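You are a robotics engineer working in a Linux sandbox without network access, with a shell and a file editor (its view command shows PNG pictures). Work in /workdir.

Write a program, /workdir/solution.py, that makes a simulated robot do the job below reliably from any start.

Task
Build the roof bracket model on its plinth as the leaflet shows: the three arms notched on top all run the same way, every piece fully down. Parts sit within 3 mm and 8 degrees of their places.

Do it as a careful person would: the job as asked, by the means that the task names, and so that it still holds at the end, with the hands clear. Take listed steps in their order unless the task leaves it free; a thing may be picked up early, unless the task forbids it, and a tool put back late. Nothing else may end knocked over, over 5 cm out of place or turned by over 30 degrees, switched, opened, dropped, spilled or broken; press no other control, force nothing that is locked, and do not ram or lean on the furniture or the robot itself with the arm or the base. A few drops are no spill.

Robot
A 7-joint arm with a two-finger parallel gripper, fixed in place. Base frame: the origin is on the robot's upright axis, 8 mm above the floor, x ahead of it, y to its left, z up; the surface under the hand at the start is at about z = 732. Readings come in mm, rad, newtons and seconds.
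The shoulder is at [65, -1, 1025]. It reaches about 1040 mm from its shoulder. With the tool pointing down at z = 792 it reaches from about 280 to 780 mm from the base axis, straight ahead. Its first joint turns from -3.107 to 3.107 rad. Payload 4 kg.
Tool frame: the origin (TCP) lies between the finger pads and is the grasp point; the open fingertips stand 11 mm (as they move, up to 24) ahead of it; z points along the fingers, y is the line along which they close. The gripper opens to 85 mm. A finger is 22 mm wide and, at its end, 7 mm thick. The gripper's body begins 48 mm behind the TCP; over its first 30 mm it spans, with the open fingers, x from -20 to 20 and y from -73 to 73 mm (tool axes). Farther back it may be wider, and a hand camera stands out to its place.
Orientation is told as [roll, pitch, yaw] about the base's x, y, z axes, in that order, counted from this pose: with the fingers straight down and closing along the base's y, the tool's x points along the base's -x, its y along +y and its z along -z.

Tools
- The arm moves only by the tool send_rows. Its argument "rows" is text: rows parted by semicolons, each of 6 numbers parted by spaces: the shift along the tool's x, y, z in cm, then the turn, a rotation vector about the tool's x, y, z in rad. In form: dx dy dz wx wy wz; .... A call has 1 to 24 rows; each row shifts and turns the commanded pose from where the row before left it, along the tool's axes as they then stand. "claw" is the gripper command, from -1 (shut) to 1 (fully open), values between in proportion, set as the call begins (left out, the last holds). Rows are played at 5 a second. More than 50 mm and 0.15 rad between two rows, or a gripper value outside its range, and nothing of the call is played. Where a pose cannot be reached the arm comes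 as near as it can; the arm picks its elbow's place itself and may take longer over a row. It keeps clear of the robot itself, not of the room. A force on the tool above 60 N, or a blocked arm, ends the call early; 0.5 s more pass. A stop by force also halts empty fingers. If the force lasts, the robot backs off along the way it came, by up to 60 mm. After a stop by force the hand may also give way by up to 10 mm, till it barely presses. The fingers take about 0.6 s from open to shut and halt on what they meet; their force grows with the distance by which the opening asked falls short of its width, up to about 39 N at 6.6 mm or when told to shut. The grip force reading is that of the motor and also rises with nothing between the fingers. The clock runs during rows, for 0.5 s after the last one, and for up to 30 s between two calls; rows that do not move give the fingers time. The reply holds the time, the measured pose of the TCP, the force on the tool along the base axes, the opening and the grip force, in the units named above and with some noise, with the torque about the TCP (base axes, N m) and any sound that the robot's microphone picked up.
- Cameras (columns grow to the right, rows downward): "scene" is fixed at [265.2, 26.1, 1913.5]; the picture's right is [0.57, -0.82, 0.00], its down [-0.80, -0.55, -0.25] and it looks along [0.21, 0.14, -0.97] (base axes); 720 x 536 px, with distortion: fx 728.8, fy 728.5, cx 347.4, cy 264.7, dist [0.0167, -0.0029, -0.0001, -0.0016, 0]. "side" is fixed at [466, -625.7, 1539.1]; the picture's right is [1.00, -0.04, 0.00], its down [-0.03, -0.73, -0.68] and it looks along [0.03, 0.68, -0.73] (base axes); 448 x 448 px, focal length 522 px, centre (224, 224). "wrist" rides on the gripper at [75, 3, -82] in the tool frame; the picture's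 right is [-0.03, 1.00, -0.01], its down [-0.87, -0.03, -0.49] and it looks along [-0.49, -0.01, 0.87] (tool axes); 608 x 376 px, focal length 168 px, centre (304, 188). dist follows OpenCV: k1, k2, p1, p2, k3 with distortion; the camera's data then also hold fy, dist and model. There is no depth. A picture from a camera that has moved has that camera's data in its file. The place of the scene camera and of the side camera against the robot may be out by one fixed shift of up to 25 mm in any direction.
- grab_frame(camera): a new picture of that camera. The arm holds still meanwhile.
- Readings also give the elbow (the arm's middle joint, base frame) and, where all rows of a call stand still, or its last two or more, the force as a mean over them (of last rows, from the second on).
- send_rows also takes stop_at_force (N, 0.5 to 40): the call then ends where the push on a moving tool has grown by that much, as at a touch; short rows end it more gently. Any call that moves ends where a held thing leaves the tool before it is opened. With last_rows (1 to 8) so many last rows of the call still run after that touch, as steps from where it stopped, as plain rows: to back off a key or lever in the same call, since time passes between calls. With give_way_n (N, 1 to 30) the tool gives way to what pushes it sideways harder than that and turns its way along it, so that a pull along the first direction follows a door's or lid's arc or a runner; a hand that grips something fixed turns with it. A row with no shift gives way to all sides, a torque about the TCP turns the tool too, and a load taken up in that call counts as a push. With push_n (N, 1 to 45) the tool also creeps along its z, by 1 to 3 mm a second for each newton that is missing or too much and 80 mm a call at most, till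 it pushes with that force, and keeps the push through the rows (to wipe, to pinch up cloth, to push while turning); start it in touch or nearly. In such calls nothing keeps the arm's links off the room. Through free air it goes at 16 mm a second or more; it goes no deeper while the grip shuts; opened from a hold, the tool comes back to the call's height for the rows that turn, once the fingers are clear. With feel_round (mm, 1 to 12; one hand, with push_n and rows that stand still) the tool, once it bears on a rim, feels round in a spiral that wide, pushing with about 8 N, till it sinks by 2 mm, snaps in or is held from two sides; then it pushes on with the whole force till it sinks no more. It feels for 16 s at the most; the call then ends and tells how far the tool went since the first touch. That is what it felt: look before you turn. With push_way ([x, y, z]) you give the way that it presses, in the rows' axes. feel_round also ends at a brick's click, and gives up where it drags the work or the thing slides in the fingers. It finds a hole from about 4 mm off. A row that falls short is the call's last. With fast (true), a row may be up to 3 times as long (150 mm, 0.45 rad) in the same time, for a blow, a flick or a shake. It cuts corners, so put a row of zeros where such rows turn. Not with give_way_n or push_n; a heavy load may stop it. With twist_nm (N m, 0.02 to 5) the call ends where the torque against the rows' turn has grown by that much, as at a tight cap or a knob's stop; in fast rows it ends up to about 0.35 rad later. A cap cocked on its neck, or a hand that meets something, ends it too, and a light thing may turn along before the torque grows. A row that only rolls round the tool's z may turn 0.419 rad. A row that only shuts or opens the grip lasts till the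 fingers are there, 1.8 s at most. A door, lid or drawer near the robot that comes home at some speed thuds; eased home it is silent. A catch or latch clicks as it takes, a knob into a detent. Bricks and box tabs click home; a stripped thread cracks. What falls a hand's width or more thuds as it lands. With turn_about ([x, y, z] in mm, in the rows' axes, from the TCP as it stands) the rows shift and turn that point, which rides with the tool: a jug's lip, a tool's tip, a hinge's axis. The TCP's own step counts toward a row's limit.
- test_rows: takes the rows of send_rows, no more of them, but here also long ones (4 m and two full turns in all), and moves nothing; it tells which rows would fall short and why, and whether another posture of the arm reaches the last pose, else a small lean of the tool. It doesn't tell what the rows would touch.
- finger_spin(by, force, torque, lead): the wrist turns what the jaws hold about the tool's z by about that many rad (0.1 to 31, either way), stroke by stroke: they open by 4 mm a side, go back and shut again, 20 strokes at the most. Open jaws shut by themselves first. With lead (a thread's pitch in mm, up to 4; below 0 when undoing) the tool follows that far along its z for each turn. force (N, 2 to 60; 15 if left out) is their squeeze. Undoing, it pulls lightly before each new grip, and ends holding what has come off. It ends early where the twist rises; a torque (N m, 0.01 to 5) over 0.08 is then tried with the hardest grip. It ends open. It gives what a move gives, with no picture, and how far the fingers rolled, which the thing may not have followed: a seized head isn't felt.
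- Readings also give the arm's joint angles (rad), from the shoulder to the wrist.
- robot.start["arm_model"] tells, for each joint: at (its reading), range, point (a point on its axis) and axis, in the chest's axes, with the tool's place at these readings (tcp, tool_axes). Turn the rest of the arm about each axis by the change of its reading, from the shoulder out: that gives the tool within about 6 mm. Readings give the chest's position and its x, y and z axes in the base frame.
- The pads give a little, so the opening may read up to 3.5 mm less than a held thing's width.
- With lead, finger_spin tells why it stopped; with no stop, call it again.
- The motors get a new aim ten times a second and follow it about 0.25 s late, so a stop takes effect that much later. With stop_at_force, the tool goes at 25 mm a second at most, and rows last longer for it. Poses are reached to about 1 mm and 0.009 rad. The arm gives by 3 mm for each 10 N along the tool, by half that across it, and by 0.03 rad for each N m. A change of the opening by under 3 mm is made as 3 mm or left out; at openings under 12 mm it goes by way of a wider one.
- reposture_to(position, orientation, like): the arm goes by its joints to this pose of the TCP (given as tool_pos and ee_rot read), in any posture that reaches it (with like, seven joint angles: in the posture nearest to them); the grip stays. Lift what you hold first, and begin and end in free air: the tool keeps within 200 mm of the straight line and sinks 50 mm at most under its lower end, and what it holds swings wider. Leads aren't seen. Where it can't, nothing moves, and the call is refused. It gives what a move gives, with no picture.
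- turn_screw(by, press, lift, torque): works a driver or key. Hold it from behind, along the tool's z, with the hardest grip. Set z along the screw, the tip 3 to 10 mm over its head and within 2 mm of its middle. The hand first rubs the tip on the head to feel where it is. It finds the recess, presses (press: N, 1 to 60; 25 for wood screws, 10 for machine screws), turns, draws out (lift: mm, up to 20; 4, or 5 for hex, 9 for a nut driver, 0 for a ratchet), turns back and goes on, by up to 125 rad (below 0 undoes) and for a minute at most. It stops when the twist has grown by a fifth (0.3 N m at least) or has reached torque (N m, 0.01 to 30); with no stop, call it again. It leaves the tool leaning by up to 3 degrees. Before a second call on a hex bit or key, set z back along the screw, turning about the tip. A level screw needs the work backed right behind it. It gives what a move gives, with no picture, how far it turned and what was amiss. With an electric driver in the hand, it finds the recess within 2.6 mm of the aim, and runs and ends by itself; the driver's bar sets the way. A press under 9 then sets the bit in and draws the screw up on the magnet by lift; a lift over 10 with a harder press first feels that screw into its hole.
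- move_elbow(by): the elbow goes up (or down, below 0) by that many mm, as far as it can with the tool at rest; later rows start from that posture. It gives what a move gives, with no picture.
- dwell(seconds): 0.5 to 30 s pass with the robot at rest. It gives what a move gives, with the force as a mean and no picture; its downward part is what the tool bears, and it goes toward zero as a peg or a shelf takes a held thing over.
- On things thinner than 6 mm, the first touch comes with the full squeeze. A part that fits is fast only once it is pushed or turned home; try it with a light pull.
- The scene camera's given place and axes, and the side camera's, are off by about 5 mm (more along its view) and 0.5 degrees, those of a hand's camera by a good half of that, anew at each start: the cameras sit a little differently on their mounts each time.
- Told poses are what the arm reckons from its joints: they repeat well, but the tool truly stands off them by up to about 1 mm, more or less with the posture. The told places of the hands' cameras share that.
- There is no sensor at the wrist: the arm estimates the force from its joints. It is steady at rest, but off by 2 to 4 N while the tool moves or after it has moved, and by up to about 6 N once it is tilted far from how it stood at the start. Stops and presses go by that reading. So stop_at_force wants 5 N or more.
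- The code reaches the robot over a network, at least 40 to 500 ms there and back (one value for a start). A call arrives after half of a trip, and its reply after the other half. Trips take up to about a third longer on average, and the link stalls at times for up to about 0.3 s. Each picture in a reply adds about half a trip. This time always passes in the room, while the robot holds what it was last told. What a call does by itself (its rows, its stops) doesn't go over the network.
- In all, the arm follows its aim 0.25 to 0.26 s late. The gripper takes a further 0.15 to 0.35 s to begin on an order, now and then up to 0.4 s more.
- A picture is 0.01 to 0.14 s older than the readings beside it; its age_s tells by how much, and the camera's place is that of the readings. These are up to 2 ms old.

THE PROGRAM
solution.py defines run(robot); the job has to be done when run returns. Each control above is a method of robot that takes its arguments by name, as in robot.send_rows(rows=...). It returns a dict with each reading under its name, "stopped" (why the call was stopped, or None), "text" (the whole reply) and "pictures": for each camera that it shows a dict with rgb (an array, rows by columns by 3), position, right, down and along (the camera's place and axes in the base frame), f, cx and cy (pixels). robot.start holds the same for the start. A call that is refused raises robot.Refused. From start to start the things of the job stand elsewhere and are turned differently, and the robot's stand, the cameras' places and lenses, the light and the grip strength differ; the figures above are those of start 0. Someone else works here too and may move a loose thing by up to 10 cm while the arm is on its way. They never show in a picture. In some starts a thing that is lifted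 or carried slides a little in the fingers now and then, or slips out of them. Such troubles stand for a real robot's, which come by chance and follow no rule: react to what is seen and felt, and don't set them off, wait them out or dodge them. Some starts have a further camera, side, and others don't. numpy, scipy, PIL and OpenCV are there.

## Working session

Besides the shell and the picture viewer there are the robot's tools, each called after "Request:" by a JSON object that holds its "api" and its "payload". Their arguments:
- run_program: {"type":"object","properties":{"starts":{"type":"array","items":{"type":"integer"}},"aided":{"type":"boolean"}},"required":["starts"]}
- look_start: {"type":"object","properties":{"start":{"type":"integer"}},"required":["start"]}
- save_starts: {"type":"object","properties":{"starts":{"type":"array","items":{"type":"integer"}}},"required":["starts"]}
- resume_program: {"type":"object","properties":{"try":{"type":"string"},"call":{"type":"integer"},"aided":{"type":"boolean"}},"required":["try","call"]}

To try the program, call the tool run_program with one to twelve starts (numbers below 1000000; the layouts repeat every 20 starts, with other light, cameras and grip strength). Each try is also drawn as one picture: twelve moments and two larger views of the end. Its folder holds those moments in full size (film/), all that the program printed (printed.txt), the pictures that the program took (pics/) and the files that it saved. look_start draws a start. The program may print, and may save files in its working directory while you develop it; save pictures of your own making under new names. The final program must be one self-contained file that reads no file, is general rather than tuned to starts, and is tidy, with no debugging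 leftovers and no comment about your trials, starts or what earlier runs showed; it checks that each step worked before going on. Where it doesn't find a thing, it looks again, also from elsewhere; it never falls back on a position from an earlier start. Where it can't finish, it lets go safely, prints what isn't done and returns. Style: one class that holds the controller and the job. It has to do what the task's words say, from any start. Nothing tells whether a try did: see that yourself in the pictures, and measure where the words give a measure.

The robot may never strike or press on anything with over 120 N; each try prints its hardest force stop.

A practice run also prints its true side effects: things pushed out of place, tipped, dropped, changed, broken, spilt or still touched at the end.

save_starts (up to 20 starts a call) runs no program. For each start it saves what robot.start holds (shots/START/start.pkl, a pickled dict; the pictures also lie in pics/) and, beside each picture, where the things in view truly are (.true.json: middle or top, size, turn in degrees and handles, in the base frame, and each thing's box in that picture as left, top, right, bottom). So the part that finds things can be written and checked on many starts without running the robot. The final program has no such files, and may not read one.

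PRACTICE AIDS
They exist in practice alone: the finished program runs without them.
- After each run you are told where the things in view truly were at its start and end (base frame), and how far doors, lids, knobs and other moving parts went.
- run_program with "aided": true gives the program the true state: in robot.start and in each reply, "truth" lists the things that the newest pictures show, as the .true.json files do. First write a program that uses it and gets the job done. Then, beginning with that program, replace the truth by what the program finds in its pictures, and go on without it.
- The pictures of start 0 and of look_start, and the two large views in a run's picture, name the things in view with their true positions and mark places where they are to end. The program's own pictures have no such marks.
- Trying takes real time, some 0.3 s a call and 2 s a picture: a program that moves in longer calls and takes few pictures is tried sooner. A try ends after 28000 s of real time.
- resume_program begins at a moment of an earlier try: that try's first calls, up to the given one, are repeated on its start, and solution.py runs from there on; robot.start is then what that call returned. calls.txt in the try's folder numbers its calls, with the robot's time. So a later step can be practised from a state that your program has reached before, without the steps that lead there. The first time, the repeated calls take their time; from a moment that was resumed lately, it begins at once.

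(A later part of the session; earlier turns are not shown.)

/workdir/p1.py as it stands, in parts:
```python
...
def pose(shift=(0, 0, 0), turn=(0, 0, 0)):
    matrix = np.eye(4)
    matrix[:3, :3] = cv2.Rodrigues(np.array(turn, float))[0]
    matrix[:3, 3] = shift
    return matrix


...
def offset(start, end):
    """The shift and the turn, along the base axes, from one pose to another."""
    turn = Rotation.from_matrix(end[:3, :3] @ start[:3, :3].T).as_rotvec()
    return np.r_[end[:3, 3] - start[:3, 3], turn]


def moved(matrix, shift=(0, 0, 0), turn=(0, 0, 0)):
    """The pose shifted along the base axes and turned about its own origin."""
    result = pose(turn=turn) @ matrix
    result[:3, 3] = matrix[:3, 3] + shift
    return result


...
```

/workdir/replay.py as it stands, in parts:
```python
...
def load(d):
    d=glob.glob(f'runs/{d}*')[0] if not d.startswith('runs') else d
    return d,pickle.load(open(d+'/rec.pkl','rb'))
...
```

```bash
cd /workdir && cat > t31.py <<'E'
# tracked aim against the measured tool
from ov import *
Z=np.diag([-1.,1,-1,1])
def tl(r):return pose(r['tool_pos'],Rotation.from_euler('xyz',r['ee_rot']).as_rotvec())@Z
def track(rec,gain=0,clip=99):
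    aim=tl(rec['start']);out=[]
    for i,(n,k,r) in enumerate(rec['calls']):
        if isinstance(r,str) or n=='grab_frame':continue
        T=tl(r)
        if n!='send_rows' or r['stopped']:aim=T;continue
        R=np.array([x.split() for x in k['rows'].split(';')],float)
        for row in R:aim=aim@pose(row[:3]*10,row[3:])
        lag=offset(T,aim);out.append(np.r_[i+1,lag,norm(R[:,:3],axis=1).max()*10])
        if out[-1][-1]>6:aim=moved(aim,np.clip(lag[:3],-clip,clip)-lag[:3],-gain*lag[3:])
    return np.array(out)
if __name__=='__main__':
    for d in sorted(glob.glob('runs/028*')):
        d,rec=load(d);s=d[5:]
        for g,c in((0,99),(0,1),(.15,1)):
            o=track(rec,g,c);p=norm(o[:,1:4],axis=1);a=norm(o[:,4:7],axis=1);L=o[:,7]>6
            s+=' | '+' '.join(f'{x:.1f}' for x in(np.median(p),p[L].max(),p[~L].max(),np.median(a)*1000))
        print(s)
E
python3 t31.py; grep -v "look_at\|line_up list\|put_on list" runs/028_start48/log.txt | grep -B14 -A12 -m1 "does not sit" | cut -c1-150;  grep -v "look_at\|line_up list\|put_on list" runs/028_start48/log.txt | grep -B8 -m1 "does not go" | cut -c1-130
```

```text
028_start34 | 1.9 11.2 10.9 4.8 | 1.1 4.2 4.3 4.8 | 1.1 4.3 4.7 4.2
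028_start37 | 2.1 6.8 7.2 6.5 | 1.1 4.4 2.5 6.5 | 0.9 2.9 2.3 3.8
028_start39 | 1.2 4.2 4.6 5.3 | 1.0 4.0 2.7 5.3 | 0.8 2.1 2.5 4.1
028_start43 | 1.4 4.6 3.3 4.8 | 1.0 2.9 2.4 4.8 | 1.0 2.6 2.2 3.8
028_start44 | 1.5 4.0 4.2 6.1 | 1.1 2.7 3.0 6.1 | 1.0 2.5 2.3 3.9
028_start45 | 1.8 5.7 5.3 6.4 | 1.1 3.7 3.0 6.4 | 1.1 2.5 2.2 4.4
028_start46 | 0.8 89.4 1.0 5.3 | 0.8 89.4 1.0 5.3 | 0.8 89.4 1.0 5.3
028_start47 | 1.3 4.3 4.0 5.4 | 1.0 3.0 2.8 5.4 | 0.9 2.2 2.9 4.3
028_start48 | 1.4 4.8 4.7 5.2 | 1.0 3.9 4.3 5.2 | 0.9 2.3 4.3 4.2
028_start49 | 3.0 6.7 6.8 7.2 | 1.1 3.8 3.8 7.2 | 1.0 2.9 3.2 3.8
028_start50 | 1.9 7.1 6.8 6.1 | 1.1 4.3 3.2 6.1 | 1.0 2.5 3.3 3.7
028_start53 | 1.6 3.5 3.8 6.1 | 1.0 2.9 2.6 6.1 | 0.9 2.4 2.2 4.1
[482 755s]  at release [-75.25 0.29 170.26 | -0.12 0.16 0.18] T[small beari [0.4, 1.0, 0.1] y0.5 t0]
[486 759s]  inspected [0.27 -0.75 0.05 | -0.00 0.00 -0.12] nominal z 165.41 T[small beari [-0.0, 0.3, -0.7] y0.2 t0]
[486 759s] pick block(518.4,-3.9,740.5 y98.4 t0.0) block(518.4,-3.9,769.5 y-81.6 t180.0)
[499 781s]  held [-0.19 -0.25 0.20 | -0.01 0.29 0.06] T[small beari [0.0, -0.0, -0.2] y-1.0 t0]
[499 781s] picked w 30.4 exp 30.07 grip [-0.56 -0.25 0.37 | -0.01 0.40 0.06] q3 0.34
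[502 789s]   SLID [-5.14 -0.17 -7.25 | 0.14 21.22 -0.16] T[small beari [-1.1, 1.1, 2.0] y-0.0 t1]
[504 792s]   held [0.03 0.00 0.03 | 0.00 -0.16 0.00] T[small beari [-0.2, 1.5, 1.5] y0.0 t22]
[506 793s]   held [-0.01 -0.00 0.01 | -0.00 -0.16 0.00] T[small beari [-0.2, 1.6, 0.9] y0.1 t22]
[506 793s]   bearers [-0.00 0.36 -1.79 | 0.00 0.00 -0.22] [0.06 -0.09 0.33 | -0.00 -0.00 -0.07]
[510 799s]   held [-0.02 0.00 0.03 | -0.00 0.06 0.00] T[small beari [-0.8, 1.2, 0.9] y0.0 t22]
[510 799s]   bearers [-0.13 -0.22 -0.25 | 0.00 0.00 0.01] [-0.03 0.07 -0.36 | -0.00 0.00 0.02]
[512 802s]  settled True 5 [-0.27 -0.02 -1.30 | 0.01 0.16 0.10]
[513 804s]  home True block push 2.8
[513 804s]  at release [0.23 75.99 170.78 | 0.14 0.11 -90.10] T[small beari [-1.6, 1.7, 1.6] y0.2 t22]
[521 813s]  !! put_on the block does not sit in its place
[521 813s] check_model
[527 824s]  twist -0.25 0.03
[527 824s] search
[533 837s]  fallen block [311.45, 338.73, 916.26] None
[539 849s]  fallen block [353.22, 435.04, 916.21] None
[545 866s]  fallen block [518.37, -3.93, 760.5] None
[552 886s]  fallen block [273.17, 436.1, 760.5] None
[563 911s]  fallen block [366.5, 546.16, 760.5] None
[583 947s]  !! search there is no clear way for the hand
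[583 947s] check_model
[589 962s]  twist 0.02 0.03
[589 962s] search
[90 147s]  CATCH CATCH CATCH  column
[90 147s]  home False column push 0.1
[94 152s]   held [0.00 0.02 -0.00 | 0.03 -0.00 0.09] T[model colum [0.9, 0.4, -0.4] y5.2 t1]
[96 154s]   held [0.00 0.02 -0.07 | 0.03 0.00 -0.09] T[model colum [0.4, 0.1, -0.5] y5.2 t1]
[96 154s]   bearers [0.07 0.04 -0.09 | 0.00 0.00 -0.08]
[100 160s]   held [-0.00 -0.02 0.07 | 0.03 0.00 -0.04] T[model colum [0.8, 0.4, 0.1] y5.2 t1]
[100 160s]   bearers [0.01 -0.00 0.06 | -0.00 0.00 -0.01]
[128 207s]  home False column push 0.2
[130 210s]  !! put_on the column does not go down
```

```bash
cd /workdir && grep -v "look_at\|line_up list\|put_on list" runs/028_start48/log.txt | awk -F'[[ ]' '$2>=30 && $2<=62' | grep -v " sup " | cut -c1-130 | head -8; grep -v "look_at\|line_up list\|put_on list\|settled" runs/028_start43/log.txt | grep -B7 -A14 -m1 "lower beam slipped" | cut -c1-140; python3 ov.py 028_start48 3 1.7 crop=160,70,460,300 after 499 502 504 535 537 539
```

```text
[43 66s]  cal 15 (382.0,365.5,740.5 y22.4 t0.0) scale 0.94 fix [1.62 -1.31 0.31 | -0.19 0.10 0.25] T[stone plint [-0.0, 0.5, -0.2]
[43 66s] pick column(315.8,188.5,740.4 y88.7 t0.0) column(315.7,188.5,783.1 y-1.3 t180.0)
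[54 90s]  held [0.26 -0.13 0.25 | 0.11 0.01 0.14] T[model colum [0.5, -0.4, -0.7] y-0.2 t0]
[54 90s] picked w 41.6 exp 41.35 grip [0.25 -0.65 -0.46 | -0.06 0.02 -0.17] q3 0.13
[56 93s]   held [0.00 -0.02 -0.17 | -0.03 0.00 -0.54] T[model colum [0.2, -0.1, -0.5] y5.6 t0]
[58 94s]   held [0.00 -0.02 -0.17 | -0.03 0.00 -0.54] T[model colum [0.4, -0.2, -0.1] y5.0 t0]
[58 94s]   bearers [0.01 -0.35 0.24 | 0.00 0.00 -0.01]
[62 100s]   held [-0.00 -0.02 0.14 | -0.03 0.00 -0.09] T[model colum [0.3, 0.7, -1.1] y5.4 t0]
[548 892s]   held [0.01 -0.02 -0.01 | -0.00 -0.01 -0.00] T[small beari [-0.3, 0.4, 1.8] y0.0 t0]
[548 892s]   bearers [-0.16 -0.05 -0.10 | 0.00 0.00 0.02] [0.08 0.03 -0.02 | -0.00 0.00 -0.02]
[551 898s]  home True block push 0.8
[551 898s]  at release [-0.57 86.91 192.86 | 0.06 -0.10 -90.27] T[small beari [0.3, 0.3, 2.7] y0.5 t0]
[555 901s]  inspected [1.45 0.81 -0.06 | 0.00 0.00 -0.45] nominal z 188.37 T[small beari [0.0, 0.4, -0.8] y0.3 t0]
[555 901s] pick lower beam(366.8,1.0,749.4 y100.9 t0.0) lower beam(359.5,39.2,791.5 y100.9 t172.0)
[566 925s]  STOP stopped in row 4: the held thing left the tool; the commanded pose is  [359.1, 38.6, 842.0] [-1.3, 1.4, -0.1]
[566 925s]  !! pick the lower beam slipped out of the fingers
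[566 925s] check_model
[573 941s]  twist -0.21 -0.17
[573 941s] search
[579 958s] check_model
[586 977s]  twist -0.17 -0.12
[586 977s] check_model
[595 1004s]  twist -0.12 -0.22
[597 1014s] search
[613 1045s] check_model
[623 1065s]  twist -0.22 -0.13
[628 1084s] search
[639 1102s] check_model
[645 1120s]  twist -0.13 -0.27
[650 1140s] searchTraceback (most recent call last):
  File "/workdir/ov.py", line 25, in <module>
    for c in map(int,a):
             ~~~^^^^^^^
ValueError: invalid literal for int() with base 10: 'after'
```

View /workdir/v/a.png

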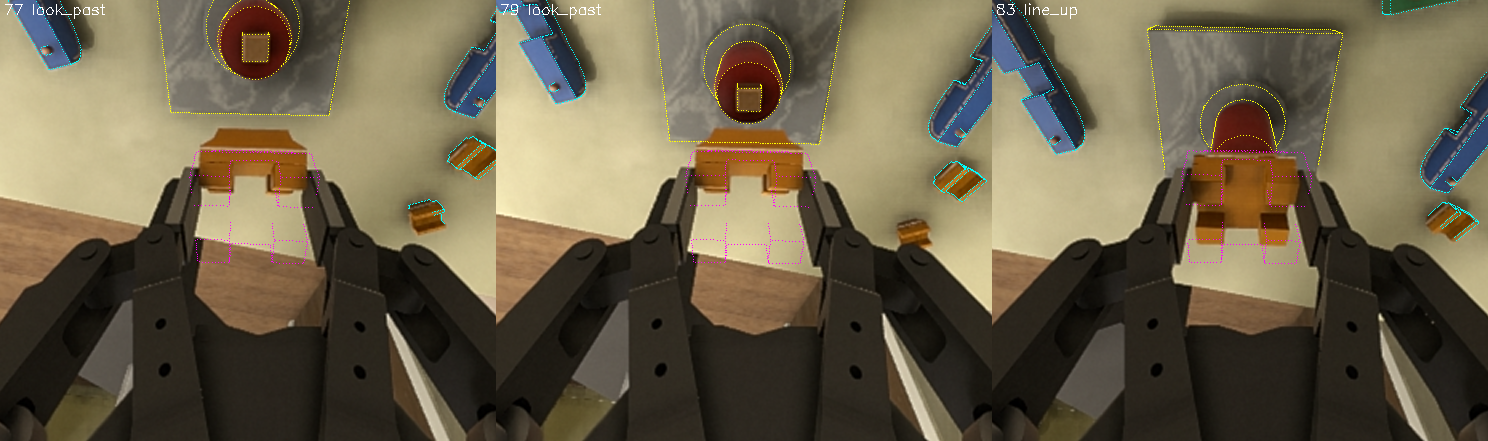

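```bash
cd /workdir && python3 ov.py 028_start48 4 1.6 crop=185,70,425,280 54 56 499 502 504 535 537 539
```

```text
(no output)
```

View /workdir/v/a.png

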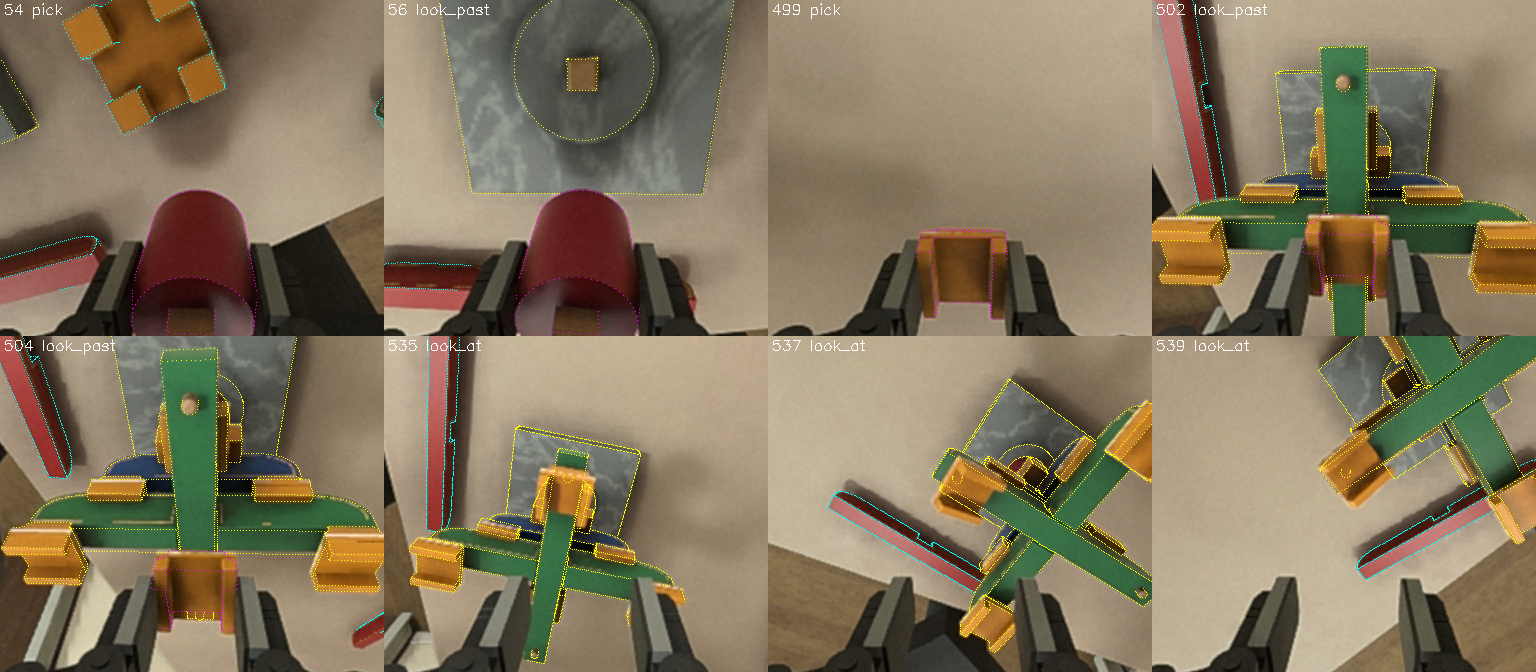

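```bash
cd /workdir && wc -l p1.py p2.py && cat mk.sh ed.py && grep -n "^    def \|^def \|^class " p2.py | awk '{printf "%s ", $0; print ""}' | cut -c1-120
```

```text
   516 p1.py
  1494 p2.py
  2010 total
#!/bin/sh
# builds solution.py; "final" leaves out the harness
cd /workdir
if [ "$1" = final ]; then cat p1.py p2.py > solution.py; else
{ cat p1.py p2.py; echo; echo "HOOKS = r'''"; cat hooks.py $1; echo "'''"; cat dev.py; } > solution.py; fi
python3 -m py_compile solution.py
import re
def sub(f,a,b,n=1):
    s=open(f).read();assert s.count(a)>=1,('missing',a[:60]);assert n==0 or s.count(a)==n,('count',s.count(a),a[:60]);open(f,'w').write(s.replace(a,b))
def span(s,name):
    m=re.search(r'^((?: *@.*\n)*)( *)def '+name+r'\(',s,re.M);assert m,name;ind=len(m.group(2))
    e=re.search(r'\n\n+(?= {0,%d}\S)|\Z'%ind,s[m.end():]);return m.start(),m.end()+e.start()
def put(f,name,new):
    "replaces a def by new text (may hold several defs; empty deletes)"
    s=open(f).read();a,b=span(s,name);new=new.strip('\n')
    open(f,'w').write(s[:a]+new+s[b:] if new else s[:a]+s[b:].lstrip('\n'))
def show(f,*names):
    s=open(f).read()
    for n in names:a,b=span(s,n);print(s[a:b]+'\n')
if __name__=='__main__':
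    import sys
    for n in sys.argv[1:]:show('p2.py' if 'def '+n+'(' in open('p2.py').read() else 'p1.py',n)
5:class Builder: 
21:    def __init__(self, robot): 
41:    def shape(self, kind): 
44:    def middle(self, piece): 
47:    def model(self): 
51:    def waiting(self): 
54:    def next_places(self): 
58:    def whim(self): 
62:    def forget(self, piece): 
65:    def lose(self, kind, spot): 
72:    def note(self, reply): 
82:    def move(self, *goals, step=45.0, rest=0, **options): 
104:    def creep(self, goal, force=7, longest_step=6): 
111:    def sink(self, goal, force): 
118:    def settle(self, goal, lever=0): 
132:    def set_opening(self, width): 
135:    def posture(self, tool): 
155:    def to_polar(self, tool): 
165:    def from_polar(self, bearing, radius, height, roll, *lean): 
170:    def into_reach(self, tool): 
177:    def obstacles(self, pieces): 
185:    def planned(self, step): 
190:    def surroundings(self, but=None): 
197:    def clearance(self, tool, width, points, held=None): 
217:    def way_through(self, stops, height): 
230:    def route(self, start, goal, width, held, points): 
256:    def travel(self, goal): 
272:    def raise_elbow(self): 
280:    def look(self): 
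290:    def blockers(self, view, but=None): 
297:    def sweep(self, radius, side): 
314:    def measure_table_colour(self, view): 
322:    def measure_stone_colour(self, view): 
327:    def patches(self, view, mask, least, most): 
343:    def find_plinth(self, views, scales): 
361:    def find_leaflet(self, views): 
389:    def calibrate(self, views, reaches): 
412:    def outline_guesses(self, view, evidence, kind, spot, turns): 
430:    def recognise(self, view, colours, hidden, colour, spot, fallen): 
453:    def in_plinth(self, kind, where): 
458:    def upright(self, piece): 
461:    def measure_again(self, view, colours, hidden, piece): 
475:    def lower_or_upper(self, view, piece): 
483:    def showing(self, view, colours, hidden, piece): 
491:    def update_table(self, view): 
541:    def evidence_for(self, view, kind): 
552:    def find_fallen(self, kind, spot, views): 
564:    def look_at(self, spot, distance=170.0, unlike=()): 
583:    def look_round(self, spot, count, distance=170.0): 
589:    def overview(self): 
606:    def circle_plinth(self): 
619:    def survey(self): 
638:    def holds_on(self, piece, to_build): 
663:    def grips(self, piece, to_build): 
688:    def leaning_tools(self, piece, hold, width, pitches, rolls): 
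704:    def end_cost(self, kind, grip): 
713:    def free_grips(self, grips, points): 
728:    def seat_for(self, grip, places, points): 
738:    def building_grip(self, piece, places, around, on_model): 
745:    def hover(self, grip): 
748:    def lifted(self, tool): 
751:    def rise(self): 
757:    def sight_from_above(self, piece, grip): 
774:    def pick(self, piece, grip): 
803:    def still_there(self, piece, view): 
808:    def squared(self, kind, grip): 
815:    def let_go(self, opening): 
822:    def beyond_work(self, points): 
826:    def free_spots(self, near, taken): 
835:    def lies_for(self, kind, now): 
843:    def drop_for(self, grip, turn): 
850:    def parking(self, grip, start, turn, points): 
874:    def set_down(self): 
897:    def release(self): 
911:    def roll_over(self): 
919:    def shifting_grip(self, piece): 
929:    def ways_to_drag(self, piece): 
950:    def drag(self, piece): 
972:    def shift_piece(self, piece): 
995:    def plan_places(self): 
1011:    def bearers(self, place): 
1017:    def seat_pose(self, place, height=0): 
1043:    def refit(self, piece, views, reaches=(3, 2, 1.5, 1.5)): 
1049:    def measure_bearers(self, place, views): 
1057:    def measure_held(self, view): 
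1109:    def look_past(self, place, above): 
1121:    def line_up(self, places): 
1146:    def depth(self, kind): 
1150:    def tool_over(self, place, turn, height, pull=0.15): 
1158:    def feel_down(self, place, turn, height): 
1168:    def enter_blocks(self, place, turn, rim): 
1176:    def lower_home(self, place, turn): 
1199:    def put_on(self, places): 
1213:    def askew_blocks(self): 
1219:    def pinch_into(self, place, goal, spare): 
1232:    def square_block(self, place): 
1239:    def about_column(self, angle): 
1242:    def twist(self): 
1248:    def is_twisted(self): 
1251:    def untwist(self): 
1259:    def is_covered(self, place): 
1266:    def is_seated(self, place, views): 
1285:    def own_colour(self, view, blockers, piece): 
1297:    def inspect(self, place): 
1309:    def check_model(self): 
1327:    def follow_plinth(self, views): 
1342:    def follow_twist(self, views): 
1359:    def make_room(self): 
1377:    def unseen(self): 
1384:    def follow_hints(self): 
1399:    def search(self): 
1413:    def candidates(self, kind): 
1420:    def add_piece(self): 
1438:    def advance(self): 
1459:    def build(self): 
1472:    def withdraw(self): 
1478:    def run(self): 
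1493:def run(robot): 
```

```bash
cd /workdir && sed -n 1,520p p2.py
```

```text
# ---------------------------------------------------------------- the job

class Builder:
    """Holds the arm's controller, what is known of the table, and the building steps."""

    TOOL_ZERO = np.diag([-1.0, 1, -1, 1])
    TOOL_DOWN = np.diag([1.0, -1, -1, 1])
    WRIST_REACH = (258.0, 716.0)
    SURVEY_HEIGHT = 300.0
    SWEEPS = ((530, 1), (600, -1), (430, 1))
    PLINTH_VIEWS = ((2.3, 170, 60, 0, 0), (1.5, 115, 0, 0.3, 0), (0.8, 105, -40, 0, 0),
                    (0, 115, 0, -0.3, 0), (-0.8, 105, 40, 0, 0), (-1.5, 115, 0, 0.3, 0),
                    (-2.3, 170, -60, 0, 0))
    CLOSE_RANGE = 235.0
    ROLL_OVER = 1.02
    FEEL_SHIFTS = ((0, 0), (0.8, 0), (-0.8, 0), (0.4, 0.8), (-0.4, -0.8), (1.6, 0), (-1.6, 0),
                   (-0.7, 0.8), (0.7, -0.8))

    def __init__(self, robot):
        self.robot = robot
        start = robot.start
        model = start["arm_model"]
        joints = np.array(model["point"] + [model["tcp"]]) + start["chest position"]
        self.shoulder = np.r_[joints[0, :2], joints[1, 2]]
        self.links = norm(np.diff(joints[[1, 3, 5, 7]], axis=0), axis=1)
        self.held = None
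        self.note(start)
        self.aim, self.lags = self.tool, []
        self.mount = self.half_view = None
        self.camera_fix = np.eye(4)
        self.table, self.scale, self.tones = TABLE_GUESS, 1.0, Record(table=1.0, stone=1.0)
        self.plinth = self.leaflet = self.work_area = None
        self.loose, self.places, self.hints = [], [], []
        self.shaken, self.fallen = False, ""
        self.misses = self.vain_effort = self.top_step = 0
        self.twist_play = 0.022
        self.random = np.random.default_rng(0)

    def shape(self, kind):
        return shape_of(kind, round(self.scale, 4))

    def middle(self, piece):
        return apply(piece.pose, self.shape(piece.kind).middle)

    def model(self):
        """The plinth and the pieces that stand on it."""
        return [piece for piece in [self.plinth] + [place.piece for place in self.places] if piece]

    def waiting(self):
        return [place for place in self.places if not place.piece]

    def next_places(self):
        waiting = self.waiting()
        return [place for place in waiting if place.step == waiting[0].step]

    def whim(self):
        """A random cost that varies the choices once attempts have failed."""
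        return self.random.uniform(0, np.clip(self.misses - 1, 0, 4))

    def forget(self, piece):
        self.loose = [other for other in self.loose if other is not piece]

    def lose(self, kind, spot):
        """Notes that a piece fell near a spot and may now lie in any way."""
        self.fallen = kind
        self.hints.append(spot)

    # ------------------------------------------------------------ moving

    def note(self, reply):
        self.tool = pose(reply["tool_pos"], Rotation.from_euler("xyz", reply["ee_rot"]).as_rotvec())
        self.tool = self.aim = self.tool @ self.TOOL_ZERO
        self.width, self.joints = reply["grip_width"], np.array(reply["joint angles"])
        self.push = reply["wrist_force"][2]
        if self.held and (self.width < self.held.width - 4 or "left the tool" in reply["text"]):
            kind, self.held = self.held.kind, None
            self.lose(kind, np.r_[self.tool[:2, 3], self.table])
            raise RuntimeError(f"the {kind} slipped out of the fingers")

    def move(self, *goals, step=45.0, rest=0, **options):
        """Moves straight through the poses. False if the robot stopped on the way."""
        rows, now = [], self.aim
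        for goal in goals:
            change = offset(now, goal)
            count = int(max(norm(change[:3]) / step, norm(change[3:]) / 0.14)) + 1
            for _ in range(count):
                rows.append(np.r_[change[:3] @ now[:3, :3] / 10, change[3:] @ now[:3, :3]] / count)
                now = moved(now, change[:3] / count, change[3:] / count)
        rows += [np.zeros(6)] * rest
        lags, self.lags = self.lags if step <= 6 else [], []
        for first in range(0, len(rows), 24):
            text = ";".join(" ".join(f"{x:.5f}" for x in row) for row in rows[first:first + 24])
            reply = self.robot.send_rows(rows=text, **options)
            self.note(reply)
            if reply["stopped"]:
                return False
            if "out of reach" in reply["text"]:
                raise RuntimeError("the arm fell short of a pose")
        self.aim, self.lags = now, lags + [offset(self.tool, now)]
        return True

    def creep(self, goal, force=7, longest_step=6):
        """Moves gently to a pose, making up for the arm's mean error in its last short moves."""
        lag = np.sum(self.lags + [np.zeros(6)], axis=0) / (len(self.lags) + 0.25)
        goal = moved(goal, np.clip(lag[:3], -4, 4), lag[5] * UP)
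        step = np.clip(norm(offset(self.aim, goal)[:3]) / 5, 1, longest_step)
        return self.move(goal, step=step, stop_at_force=force)

    def sink(self, goal, force):
        """Creeps down to a pose. False if something held the tool up."""
        if self.creep(goal, force, 1) and self.tool[2, 3] < goal[2, 3] + 1.3:
            return True
        self.lags = []
        return False

    def settle(self, goal, lever=0):
        """Comes down to a pose, anew from another side while the joints' friction leaves it off.

        The error counts as it is at a lever's length to either side of the TCP.
        """
        for attempt, tolerance in enumerate((0.35, 0.4, 0.45, 0.55)):
            if not self.creep(goal):
                return False
            error = offset(goal, self.tool)
            if norm(error[:2]) + lever * abs(error[5]) < tolerance + lever / 200:
                return True
            self.creep(moved(goal, 2 * UP if lever else 4 * UP + 2 * heading(2.4 * attempt)))
        return self.creep(goal)

    def set_opening(self, width):
        self.move(self.aim, claw=float(np.clip(2 * width / FULL_OPEN - 1, -1, 1)))

    def posture(self, tool):
        """Joint angles, elbow and wrist for a pose with the elbow up; None near a limit."""
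        upper, fore, hand = self.links
        wrist = apply(tool, (0, 0, -hand))
        line = wrist - self.shoulder
        if not self.WRIST_REACH[0] - 3 < norm(line) < self.WRIST_REACH[1] + 3:
            return None
        bearing = np.arctan2(line[1], line[0])
        bend = np.arccos((line @ line - upper ** 2 - fore ** 2) / (2 * upper * fore))
        lean = np.arccos(line[2] / norm(line)) - np.arctan2(fore * np.sin(bend),
                                                            upper + fore * np.cos(bend))
        rest = pose(turn=(0, -lean - bend, 0)) @ spin(-bearing) @ tool
        twist, nod = np.arctan2(rest[1, 2], rest[0, 2]), tilt_of(rest)
        roll = wrap(PI - np.arctan2(rest[2, 1], -rest[2, 0]))
        if abs(twist) > 1.5 or not 0.12 < nod < 1.95 or abs(roll) > 2.7:
            return None
        elbow = self.shoulder + upper * (np.sin(lean) * heading(bearing) + np.cos(lean) * UP)
        return Record(joints=[bearing, lean, 0.0, bend, -twist, nod, roll], elbow=elbow,
                      wrist=wrist, strain=(roll / 2.7) ** 4 + twist ** 2 / 3 + ramp(bend, 2.1, 2.4))

    def to_polar(self, tool):
        """Bearing, radius, height, roll and two leans of a pose, as seen from the shoulder."""
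        line = tool[:3, 3] - self.shoulder
        bearing = np.arctan2(line[1], line[0])
        local = spin(-bearing) @ tool @ self.TOOL_DOWN
        axis = np.cross(UP, local[:3, 2])
        lean = axis * tilt_of(local) / max(norm(axis), 1e-9)
        roll = yaw_of(pose(turn=-lean) @ local)
        return np.array([bearing, norm(line[:2]), tool[2, 3], roll, lean[0], lean[1]])

    def from_polar(self, bearing, radius, height, roll, *lean):
        spot = np.r_[self.shoulder[:2], height] + radius * heading(bearing)
        return (pose(spot, bearing * UP) @ pose(turn=(*lean, 0) if lean else (0, 0, 0))
                @ spin(roll) @ self.TOOL_DOWN)

    def into_reach(self, tool):
        """The pose, drawn in or pushed out level so that the wrist can be there."""
        line = apply(tool, (0, 0, -self.links[2])) - self.shoulder
        limits = np.sqrt(np.maximum(np.square(self.WRIST_REACH) - line[2] ** 2, 240 ** 2))
        level = norm(line[:2])
        return moved(tool, np.r_[line[:2], 0] * (np.clip(level, *limits) / level - 1))

    def obstacles(self, pieces):
        """Points on the given pieces and on the leaflet."""
        clouds = [apply(piece.pose, self.shape(piece.kind).skin) for piece in pieces]
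        if self.leaflet is not None:
            shares = list(product(np.linspace(-0.03, 1.03, 36), np.linspace(0, 1.04, 26)))
            clouds.append(apply(self.leaflet, sheet_points(shares)))
        return np.vstack(clouds + [np.zeros((1, 3))])

    def planned(self, step):
        """The pieces of the model up to a step, as the leaflet has them."""
        return [Record(kind=place.kind, pose=self.plinth.pose @ place.pose, place=place)
                for place in self.places if place.step <= step]

    def surroundings(self, but=None):
        """What to keep clear of; a piece that is missing after a fall may lie on the model."""
        pieces = [piece for piece in self.model() + self.loose if piece is not but]
        if self.fallen and self.unseen():
            pieces += self.planned(self.top_step + 2)
        return self.obstacles(pieces)

    def clearance(self, tool, width, points, held=None):
        """Room between the arm and the points or the table; below 0 if it can't be there."""
        arm = self.posture(tool)
        if arm is None:
            return -1.0
        forearm = arm.elbow - arm.wrist
        high = points[points[:, 2] > arm.wrist[2] - 100] - arm.wrist
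        nearest = np.clip(high @ forearm / (forearm @ forearm), 0, 1)[:, None] * forearm
        room = norm(high - nearest, axis=1).min(initial=200) - 72
        bodies = [(tool, hand_shape(round(width)), hand_boxes(width, margin=5))]
        if held:
            shape = self.shape(held.kind)
            bodies.append((tool @ held.grip, shape, [(shape.low, shape.high)]))
        for frame, shape, boxes in bodies:
            local = apply(inv(frame), points)
            local = local[(abs(local[:, 0]) < 165) & (abs(local[:, 1]) < 110)]
            room = min(room, lowest(shape, frame) - self.table,
                       *(box_distance(local, low, high) for low, high in boxes))
        return room

    def way_through(self, stops, height):
        """Poses round the base through four stops, rising to a height between the middle two."""
        corners = [self.to_polar(stops[i]) for i in (0, 1, 1, 2, 2, 3)]
        for corner in corners[2:4]:
            corner[2] = max(corner[2], height)
        for a, b in zip(corners, corners[1:]):
            change = b - a
            length = norm(change[:3] * (max(a[1], b[1]), 1, 1))
            turn = abs(change[0] + change[3]) + norm(change[4:])
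            count = int(np.ceil(max(length / 30, turn / 0.13)))
            for i in range(count):
                yield self.into_reach(self.from_polar(*(a + change * (i + 1) / count)))

    def route(self, start, goal, width, held, points):
        """The lowest way that keeps clear of the points, if need be out from under the model.

        It may be as tight as its ends are only where it is nearly straight over them.
        """
        ends = [(end, max(1, self.clearance(self.into_reach(end), width, points, held)))
                for end in (start, goal)]
        centre, best, most = self.plinth.pose if self.plinth else start, None, 0
        for reaches in sorted(product((0, 70, 140), repeat=2), key=sum):
            outs = [moved(end, reach * heading(np.arctan2(*offset(centre, end)[1::-1])))
                    for end, reach in zip((start, goal), reaches)]
            for height in np.arange(min(start[2, 3], goal[2, 3]), self.table + 450, 30):
                way, ease = [], 1
                for tool in self.way_through([start, *outs, goal], height):
                    way.append(tool)
                    wanted = min(15, *(room + 0.3 * norm(offset(end, tool) * (1, 1, 0, 99, 99, 99))
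                                       for end, room in ends))
                    ease = min(ease, self.clearance(tool, width, points, held) / wanted)
                    if ease <= most:
                        break
                else:
                    best, most = way[:-1] + [goal], ease
                    if ease > 0.85:
                        return best
        return best

    def travel(self, goal):
        """Takes the hand to a pose by a clear way, if need be first up from where it is."""
        hand, points = (self.width, self.held), self.surroundings()
        legs = [self.route(self.aim, goal, *hand, points)]
        if not all(legs):
            above = self.into_reach(moved(self.aim, max(0, self.table + 300 - self.aim[2, 3]) * UP))
            legs = [self.route(self.aim, above, *hand, self.obstacles(self.model() + self.loose)),
                    self.route(above, goal, *hand, points)]
        if not all(legs):
            raise RuntimeError("there is no clear way for the hand")
        if not self.move(*sum(legs, []), rest=1):
            raise RuntimeError("the hand was stopped on its way")
        if abs(self.joints[2]) > 0.55 and not self.held:
            self.raise_elbow()
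            self.move(goal, rest=1)

    def raise_elbow(self):
        try:
            self.note(self.robot.move_elbow(by=150))
        except self.robot.Refused:
            pass

    # ------------------------------------------------------------ looking

    def look(self):
        picture = self.robot.grab_frame(camera="wrist")["pictures"]["wrist"]
        axes = Rotation.from_matrix(np.c_[picture["right"], picture["down"], picture["along"]])
        told = pose(picture["position"], axes.as_rotvec())
        if self.mount is None:
            self.mount, self.half_view = inv(self.tool) @ told, picture["cy"] / picture["f"]
        return Record(rgb=picture["rgb"], contrast=contrast_of(picture["rgb"]), focal=picture["f"],
                      centre=np.array([picture["cx"], picture["cy"]]) - 0.5, told=told,
                      camera=told @ self.camera_fix, tool=told @ inv(self.mount), width=self.width)

    def blockers(self, view, but=None):
        """The solids of the model and of the held piece, which may hide edges."""
        pairs = [(piece.kind, piece.pose) for piece in self.model() if piece is not but]
        if self.held and self.held is not but:
            pairs.append((self.held.kind, view.tool @ self.held.grip))
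        return [(self.shape(kind).faces, where) for kind, where in pairs]

    def sweep(self, radius, side):
        """Pictures from high up along an arc over the work, taken as they are asked for."""
        scene = self.robot.start["pictures"]["scene"]
        drop = (self.table - scene["position"][2]) / scene["along"][2]
        line = scene["position"] + drop * scene["along"] - self.shoulder
        bearings = np.arctan2(line[1], line[0]) + np.linspace(-1.05, 1.05, 8)
        if self.to_polar(self.aim)[0] > bearings.mean():
            bearings = bearings[::-1]
        height = self.table + self.SURVEY_HEIGHT
        if self.plinth is None:
            unwind = np.clip(self.joints[6], -1.6, 1.6) - self.joints[6]
            self.move(moved(self.aim, max(0, height - self.aim[2, 3]) * UP, unwind * UP))
        self.set_opening(14)
        for bearing in bearings:
            self.travel(self.from_polar(bearing, radius, height, side * PI / 2))
            yield self.look()

    def measure_table_colour(self, view):
        steps = np.linspace(-150, 150, 30)
        below = np.stack(np.meshgrid(steps, steps, [0]), -1)[:, :, 0]
        pixels = sample(view.rgb, project(view, below + np.r_[view.tool[:2, 3], self.table]))
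        pixels = pixels.reshape(-1, 3).astype(np.float32)
        order = np.argsort(pixels.sum(1))
        self.tones.table = np.median(pixels[order[len(order) // 2:]], axis=0)

    def measure_stone_colour(self, view):
        region = silhouette(view, self.shape("plinth").solids, self.plinth.pose) & ~hand_mask(view)
        tone = np.median(view.rgb[region] / self.tones.table, axis=0)
        self.tones.stone = tone / tone.mean()

    def patches(self, view, mask, least, most):
        """The middles of a mask's patches that lie near the table and have such an area."""
        count, labels, stats, _ = cv2.connectedComponentsWithStats(mask.astype(np.uint8))
        eye, found = view.camera[:3, 3], []
        for index in range(1, count):
            if stats[index, cv2.CC_STAT_AREA] < 30:
                continue
            spots = onto_level(view, np.argwhere(labels == index)[:, ::-1], self.table + 18)
            depth, height = (spots - eye) @ view.camera[:3, 2], eye[2] - self.table - 18
            areas = depth ** 3 / (height * view.focal ** 2)
            spot = np.average(spots, axis=0, weights=areas)
            if (least < areas.sum() < most and norm(spot[:2] - eye[:2]) < 1.3 * height
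                    and 170 < norm(spot[:2] - self.shoulder[:2]) < 960):
                found.append((areas.sum(), np.r_[spot[:2], self.table]))
        return [spot for _, spot in sorted(found, key=lambda pair: -pair[0])]

    def find_plinth(self, views, scales):
        """The best fit of the plinth in any of the views, with its scale and view, or None."""
        fits = []
        for view, level in product(views, (0.2, 0.55)):
            hand = hand_mask(view)
            stone = cv2.blur(colour_maps(view, self.tones)[STONE] * ~hand, (3, 3)) > level
            core = cv2.blur(stone.astype(np.float32), (21, 21)) > 0.8
            evidence = np.where(hand, 0, 2.0 * stone - 1).astype(np.float32)
            for spot, scale in product(self.patches(view, core, 3000, 32000), scales):
                shape = shape_of("plinth", scale)
                guesses = [pose(spot, yaw * UP) for yaw in np.arange(0, PI / 2, 0.08)]
                matches = match_outline(view, evidence, shape, guesses, 35)
                guess = max(matches, key=lambda match: match.cover).pose
                fit = fit_pose([(view, [])], shape, guess, (8, 8, 4, 1e-4, 1e-4, 0.1))
                if fit.support > 0.48 and fit.seen > 60:
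                    fits.append(Record(**vars(fit), scale=scale, view=view))
        return max(fits, key=lambda fit: fit.score, default=None)

    def find_leaflet(self, views):
        """Places the leaflet where its drawings show as ink and its blanks as paper."""
        inks = []
        for view in views:
            grey = cv2.GaussianBlur(view.rgb.min(2).astype(np.float32), (0, 0), 1)
            paper = cv2.morphologyEx(grey, cv2.MORPH_CLOSE, np.ones((41, 41)))
            ink = np.clip(4 * (paper - grey) / (paper + 20) - 0.4, 0, 1) * ~hand_mask(view)
            inks.append(cv2.GaussianBlur(ink, (0, 0), 4))
        marks = sheet_points(DRAWINGS + BLANKS)

        def best_of(spots, yaws):
            results = []
            for yaw in yaws:
                points = spots[:, None] + apply(spin(yaw), marks)
                ink = np.sqrt(0.05 + sum(sample(image, project(view, points))
                                         for view, image in zip(views, inks)))
                scores = ink[:, :len(DRAWINGS)].mean(1) - ink[:, len(DRAWINGS):].mean(1)
                results.append((scores.max(), yaw, spots[scores.argmax()]))
            return max(results, key=lambda result: result[0])

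        bearing = self.to_polar(self.plinth.pose @ self.TOOL_DOWN)[0]
        behind = pose(np.r_[self.plinth.pose[:2, 3], self.table], bearing * UP)
        area = apply(behind, box(np.arange(0, 480, 12), np.arange(-380, 380, 12), [0]))
        _, yaw, spot = best_of(area, bearing + np.arange(-0.9, 0.9, 0.06))
        near = box(np.arange(-14, 15, 2), np.arange(-14, 15, 2), [0])
        score, yaw, spot = best_of(spot + near, yaw + np.arange(-0.07, 0.075, 0.01))
        return pose(spot, yaw * UP) if score > 0.15 else None

    def calibrate(self, views, reaches):
        """Fits the plinth's place and size and the camera's seat on the hand to all views."""
        spread = np.array([20, 20, 15, 0.2, 0.06, 3, 3, 5, 0.005, 0.005, 0.005])
        for reach in reaches:
            rows, origin = [], self.plinth.pose[:3, 3]
            for view in views:
                edges = find_edges(view, self.shape("plinth"), self.plinth.pose, [], reach)
                if edges:
                    arms, slopes = edges.spots - origin, edges.slopes @ view.camera[:3, :3]
                    rows.append(np.c_[edges.slopes, np.cross(arms, edges.slopes)[:, 2],
                                      (arms * edges.slopes).sum(1), -slopes,
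                                      np.cross(slopes, apply(inv(view.camera), edges.spots)),
                                      edges.miss, edges.weight])
            rows = np.vstack(rows)
            drift = np.r_[np.zeros(5), offset(np.eye(4), self.camera_fix)]
            step = robust_step(rows[:, :11], rows[:, 11], rows[:, 12], spread, drift, reach)
            self.plinth.pose = moved(self.plinth.pose, step[:3], step[3] * UP)
            self.scale *= 1 + step[4]
            self.camera_fix = self.camera_fix @ pose(step[5:8], step[8:])
            for view in views:
                view.camera = view.told @ self.camera_fix
        self.table = self.plinth.pose[2, 3]

    def outline_guesses(self, view, evidence, kind, spot, turns):
        """The likeliest poses that cover a spot, for a piece that lies in one of these turns."""
        shape, guesses = self.shape(kind), []
        for turn in turns:
            period = symmetry(kind) if norm(turn) in (0, PI) else 2 * PI
            count = int(period / min(0.27, 8 / shape.radius)) + 1
            poses = [resting_pose(shape, turn, period * i / count, spot) for i in range(count)]
            matches = match_outline(view, evidence, shape, poses, 10 + shape.radius / 2)
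            covers = np.array([match.cover for match in matches])
            peaks = (covers >= np.roll(covers, 1)) & (covers >= np.roll(covers, -1))
            peaks |= kind == "column" and not any(turn)
            for match in [matches[i] for i in np.argsort(-covers) if peaks[i]][:9]:
                near = apply(inv(match.pose), [spot + 10 * UP])
                if match.fill > 0.2 and box_distance(near, shape.low, shape.high) < 25:
                    guesses.append(Record(**vars(match), kind=kind, tipped=any(turn)))
        most = max([guess.cover for guess in guesses], default=0)
        return [guess for guess in guesses if guess.cover > (0.8 if guess.tipped else 0.6) * most]

    def recognise(self, view, colours, hidden, colour, spot, fallen):
        """The piece of that colour that best explains the picture near a spot, or None.

        An overturned beam looks like its partner, so only one that fell may be overturned.
        """
        evidence = (np.maximum(2 * colours[colour], 0.7 * colours[:STONE].max(0)) - 1) * ~hidden
        sights, pieces = [(view, self.blockers(view))], []
        distance = norm(spot - view.camera[:3, 3])
        for kind in dict.fromkeys(place.kind for place in self.waiting()):
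            turns = resting_turns(kind)[:None if distance < self.CLOSE_RANGE else 1]
            if "beam" in kind and kind != fallen:
                turns = [] if "beam" in fallen else turns[:2]
            if COLOUR[kind] != colour:
                continue
            for guess in self.outline_guesses(view, evidence, kind, spot, turns):
                fit = fit_pose(sights, self.shape(kind), guess.pose,
                               (5, 5, 0.3, 0.002, 0.002, 0.3), (3, 2, 1.5, 1.5))
                if fit.support > 0.55 and not self.in_plinth(kind, fit.pose):
                    pieces.append(Record(**vars(guess) | vars(fit), view=view, range=distance))
        most = max([piece.cover for piece in pieces], default=1)
        return max(pieces, default=None,
                   key=lambda piece: piece.support + 0.5 * piece.cover / most - 0.04 * piece.tipped)

    def in_plinth(self, kind, where):
        """Whether a piece so posed would stick in the plinth, so that the pose can't be true."""
        core = apply(inv(self.plinth.pose) @ where, self.shape(kind).core)
        return (outside(self.shape("plinth").faces[0], core) < -4).any()

    def upright(self, piece):
        return tilt_of(piece.pose) < 0.1 and piece.pose[2, 3] < self.table + 4

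    def measure_again(self, view, colours, hidden, piece):
        """A loose piece as a closer picture shows it, or None."""
        spot = np.r_[self.middle(piece)[:2], self.table]
        fit = fit_pose([(view, self.blockers(view))], self.shape(piece.kind), piece.pose,
                       (3, 3, 0.3, 0.002, 0.002, 0.1))
        same = Record(**vars(fit), kind=piece.kind, view=view,
                      range=min(piece.range, norm(spot - view.camera[:3, 3])))
        if piece.range:
            fallen = self.fallen if piece.kind == self.fallen else ""
            fresh = self.recognise(view, colours, hidden, COLOUR[piece.kind], spot, fallen)
            if fresh and fresh.support > same.support + 0.03:
                return fresh
        return same if same.support > 0.55 else None

    def lower_or_upper(self, view, piece):
        """An upright arm's kind, told by whether the picture shows a notch in its top."""
        scores = {place.kind: fit_pose([(view, self.blockers(view))], self.shape(place.kind),
                                       piece.pose, (1, 1, 0.1, 1e-3, 1e-3, 0.01), (1.5, 1.5)).score
                  for place in self.waiting() if family(place.kind) == family(piece.kind)}
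        return max(scores, key=lambda kind: scores[kind] + 3 * (kind == piece.kind),
                   default=piece.kind)

    def showing(self, view, colours, hidden, piece):
        """The share of a piece that is in view, and the share of that which has its colour."""
        shape = self.shape(piece.kind)
        pixels = project(view, apply(piece.pose, shape.middle + 0.9 * (shape.skin - shape.middle)))
        share = sample((~hidden).astype(np.float32), pixels[None]).mean()
        region = silhouette(view, shape.solids, piece.pose) & ~hidden
        return share, colours[COLOUR[piece.kind]][region].sum() / max(region.sum(), 1)

    def update_table(self, view):
        """Brings the list of loose pieces up to date with a picture."""
        colours, hidden = colour_maps(view, self.tones), hand_mask(view)
        for piece in self.model()[1:]:
            if self.showing(view, colours, hidden, piece)[0] > 0:
                hidden |= silhouette(view, self.shape(piece.kind).solids, piece.pose, 2)
        for shares in DRAWINGS:
            corners = sheet_points(shares + box((-0.1, 0.1), (-0.12, 0.17), [0])[:, :2])
            if apply(inv(view.camera) @ self.leaflet, corners)[:, 2].min() > 10:
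                hidden |= silhouette(view, [corners], self.leaflet)
        explained = hidden.copy()

        def keep(piece):
            if piece.view is view and is_bar(piece.kind) and self.upright(piece):
                piece.kind = self.lower_or_upper(view, piece)
            self.loose.append(piece)
            explained[silhouette(view, self.shape(piece.kind).solids, piece.pose, 3)] = True

        known, self.loose = self.loose, []
        for piece in known:
            share, coloured = self.showing(view, colours, hidden, piece)
            spot = np.r_[self.middle(piece)[:2], self.table]
            line = spot - view.camera[:3, 3]
            if share < 0.02:
                self.loose.append(piece)
            elif share < 0.5 or norm(line[:2]) > -1.3 * line[2]:
                keep(piece)
            elif coloured > 0.35 or self.still_there(piece, view):
                if norm(line) < max(self.CLOSE_RANGE, 0.9 * piece.range):
                    fresh = self.measure_again(view, colours, hidden, piece)
```

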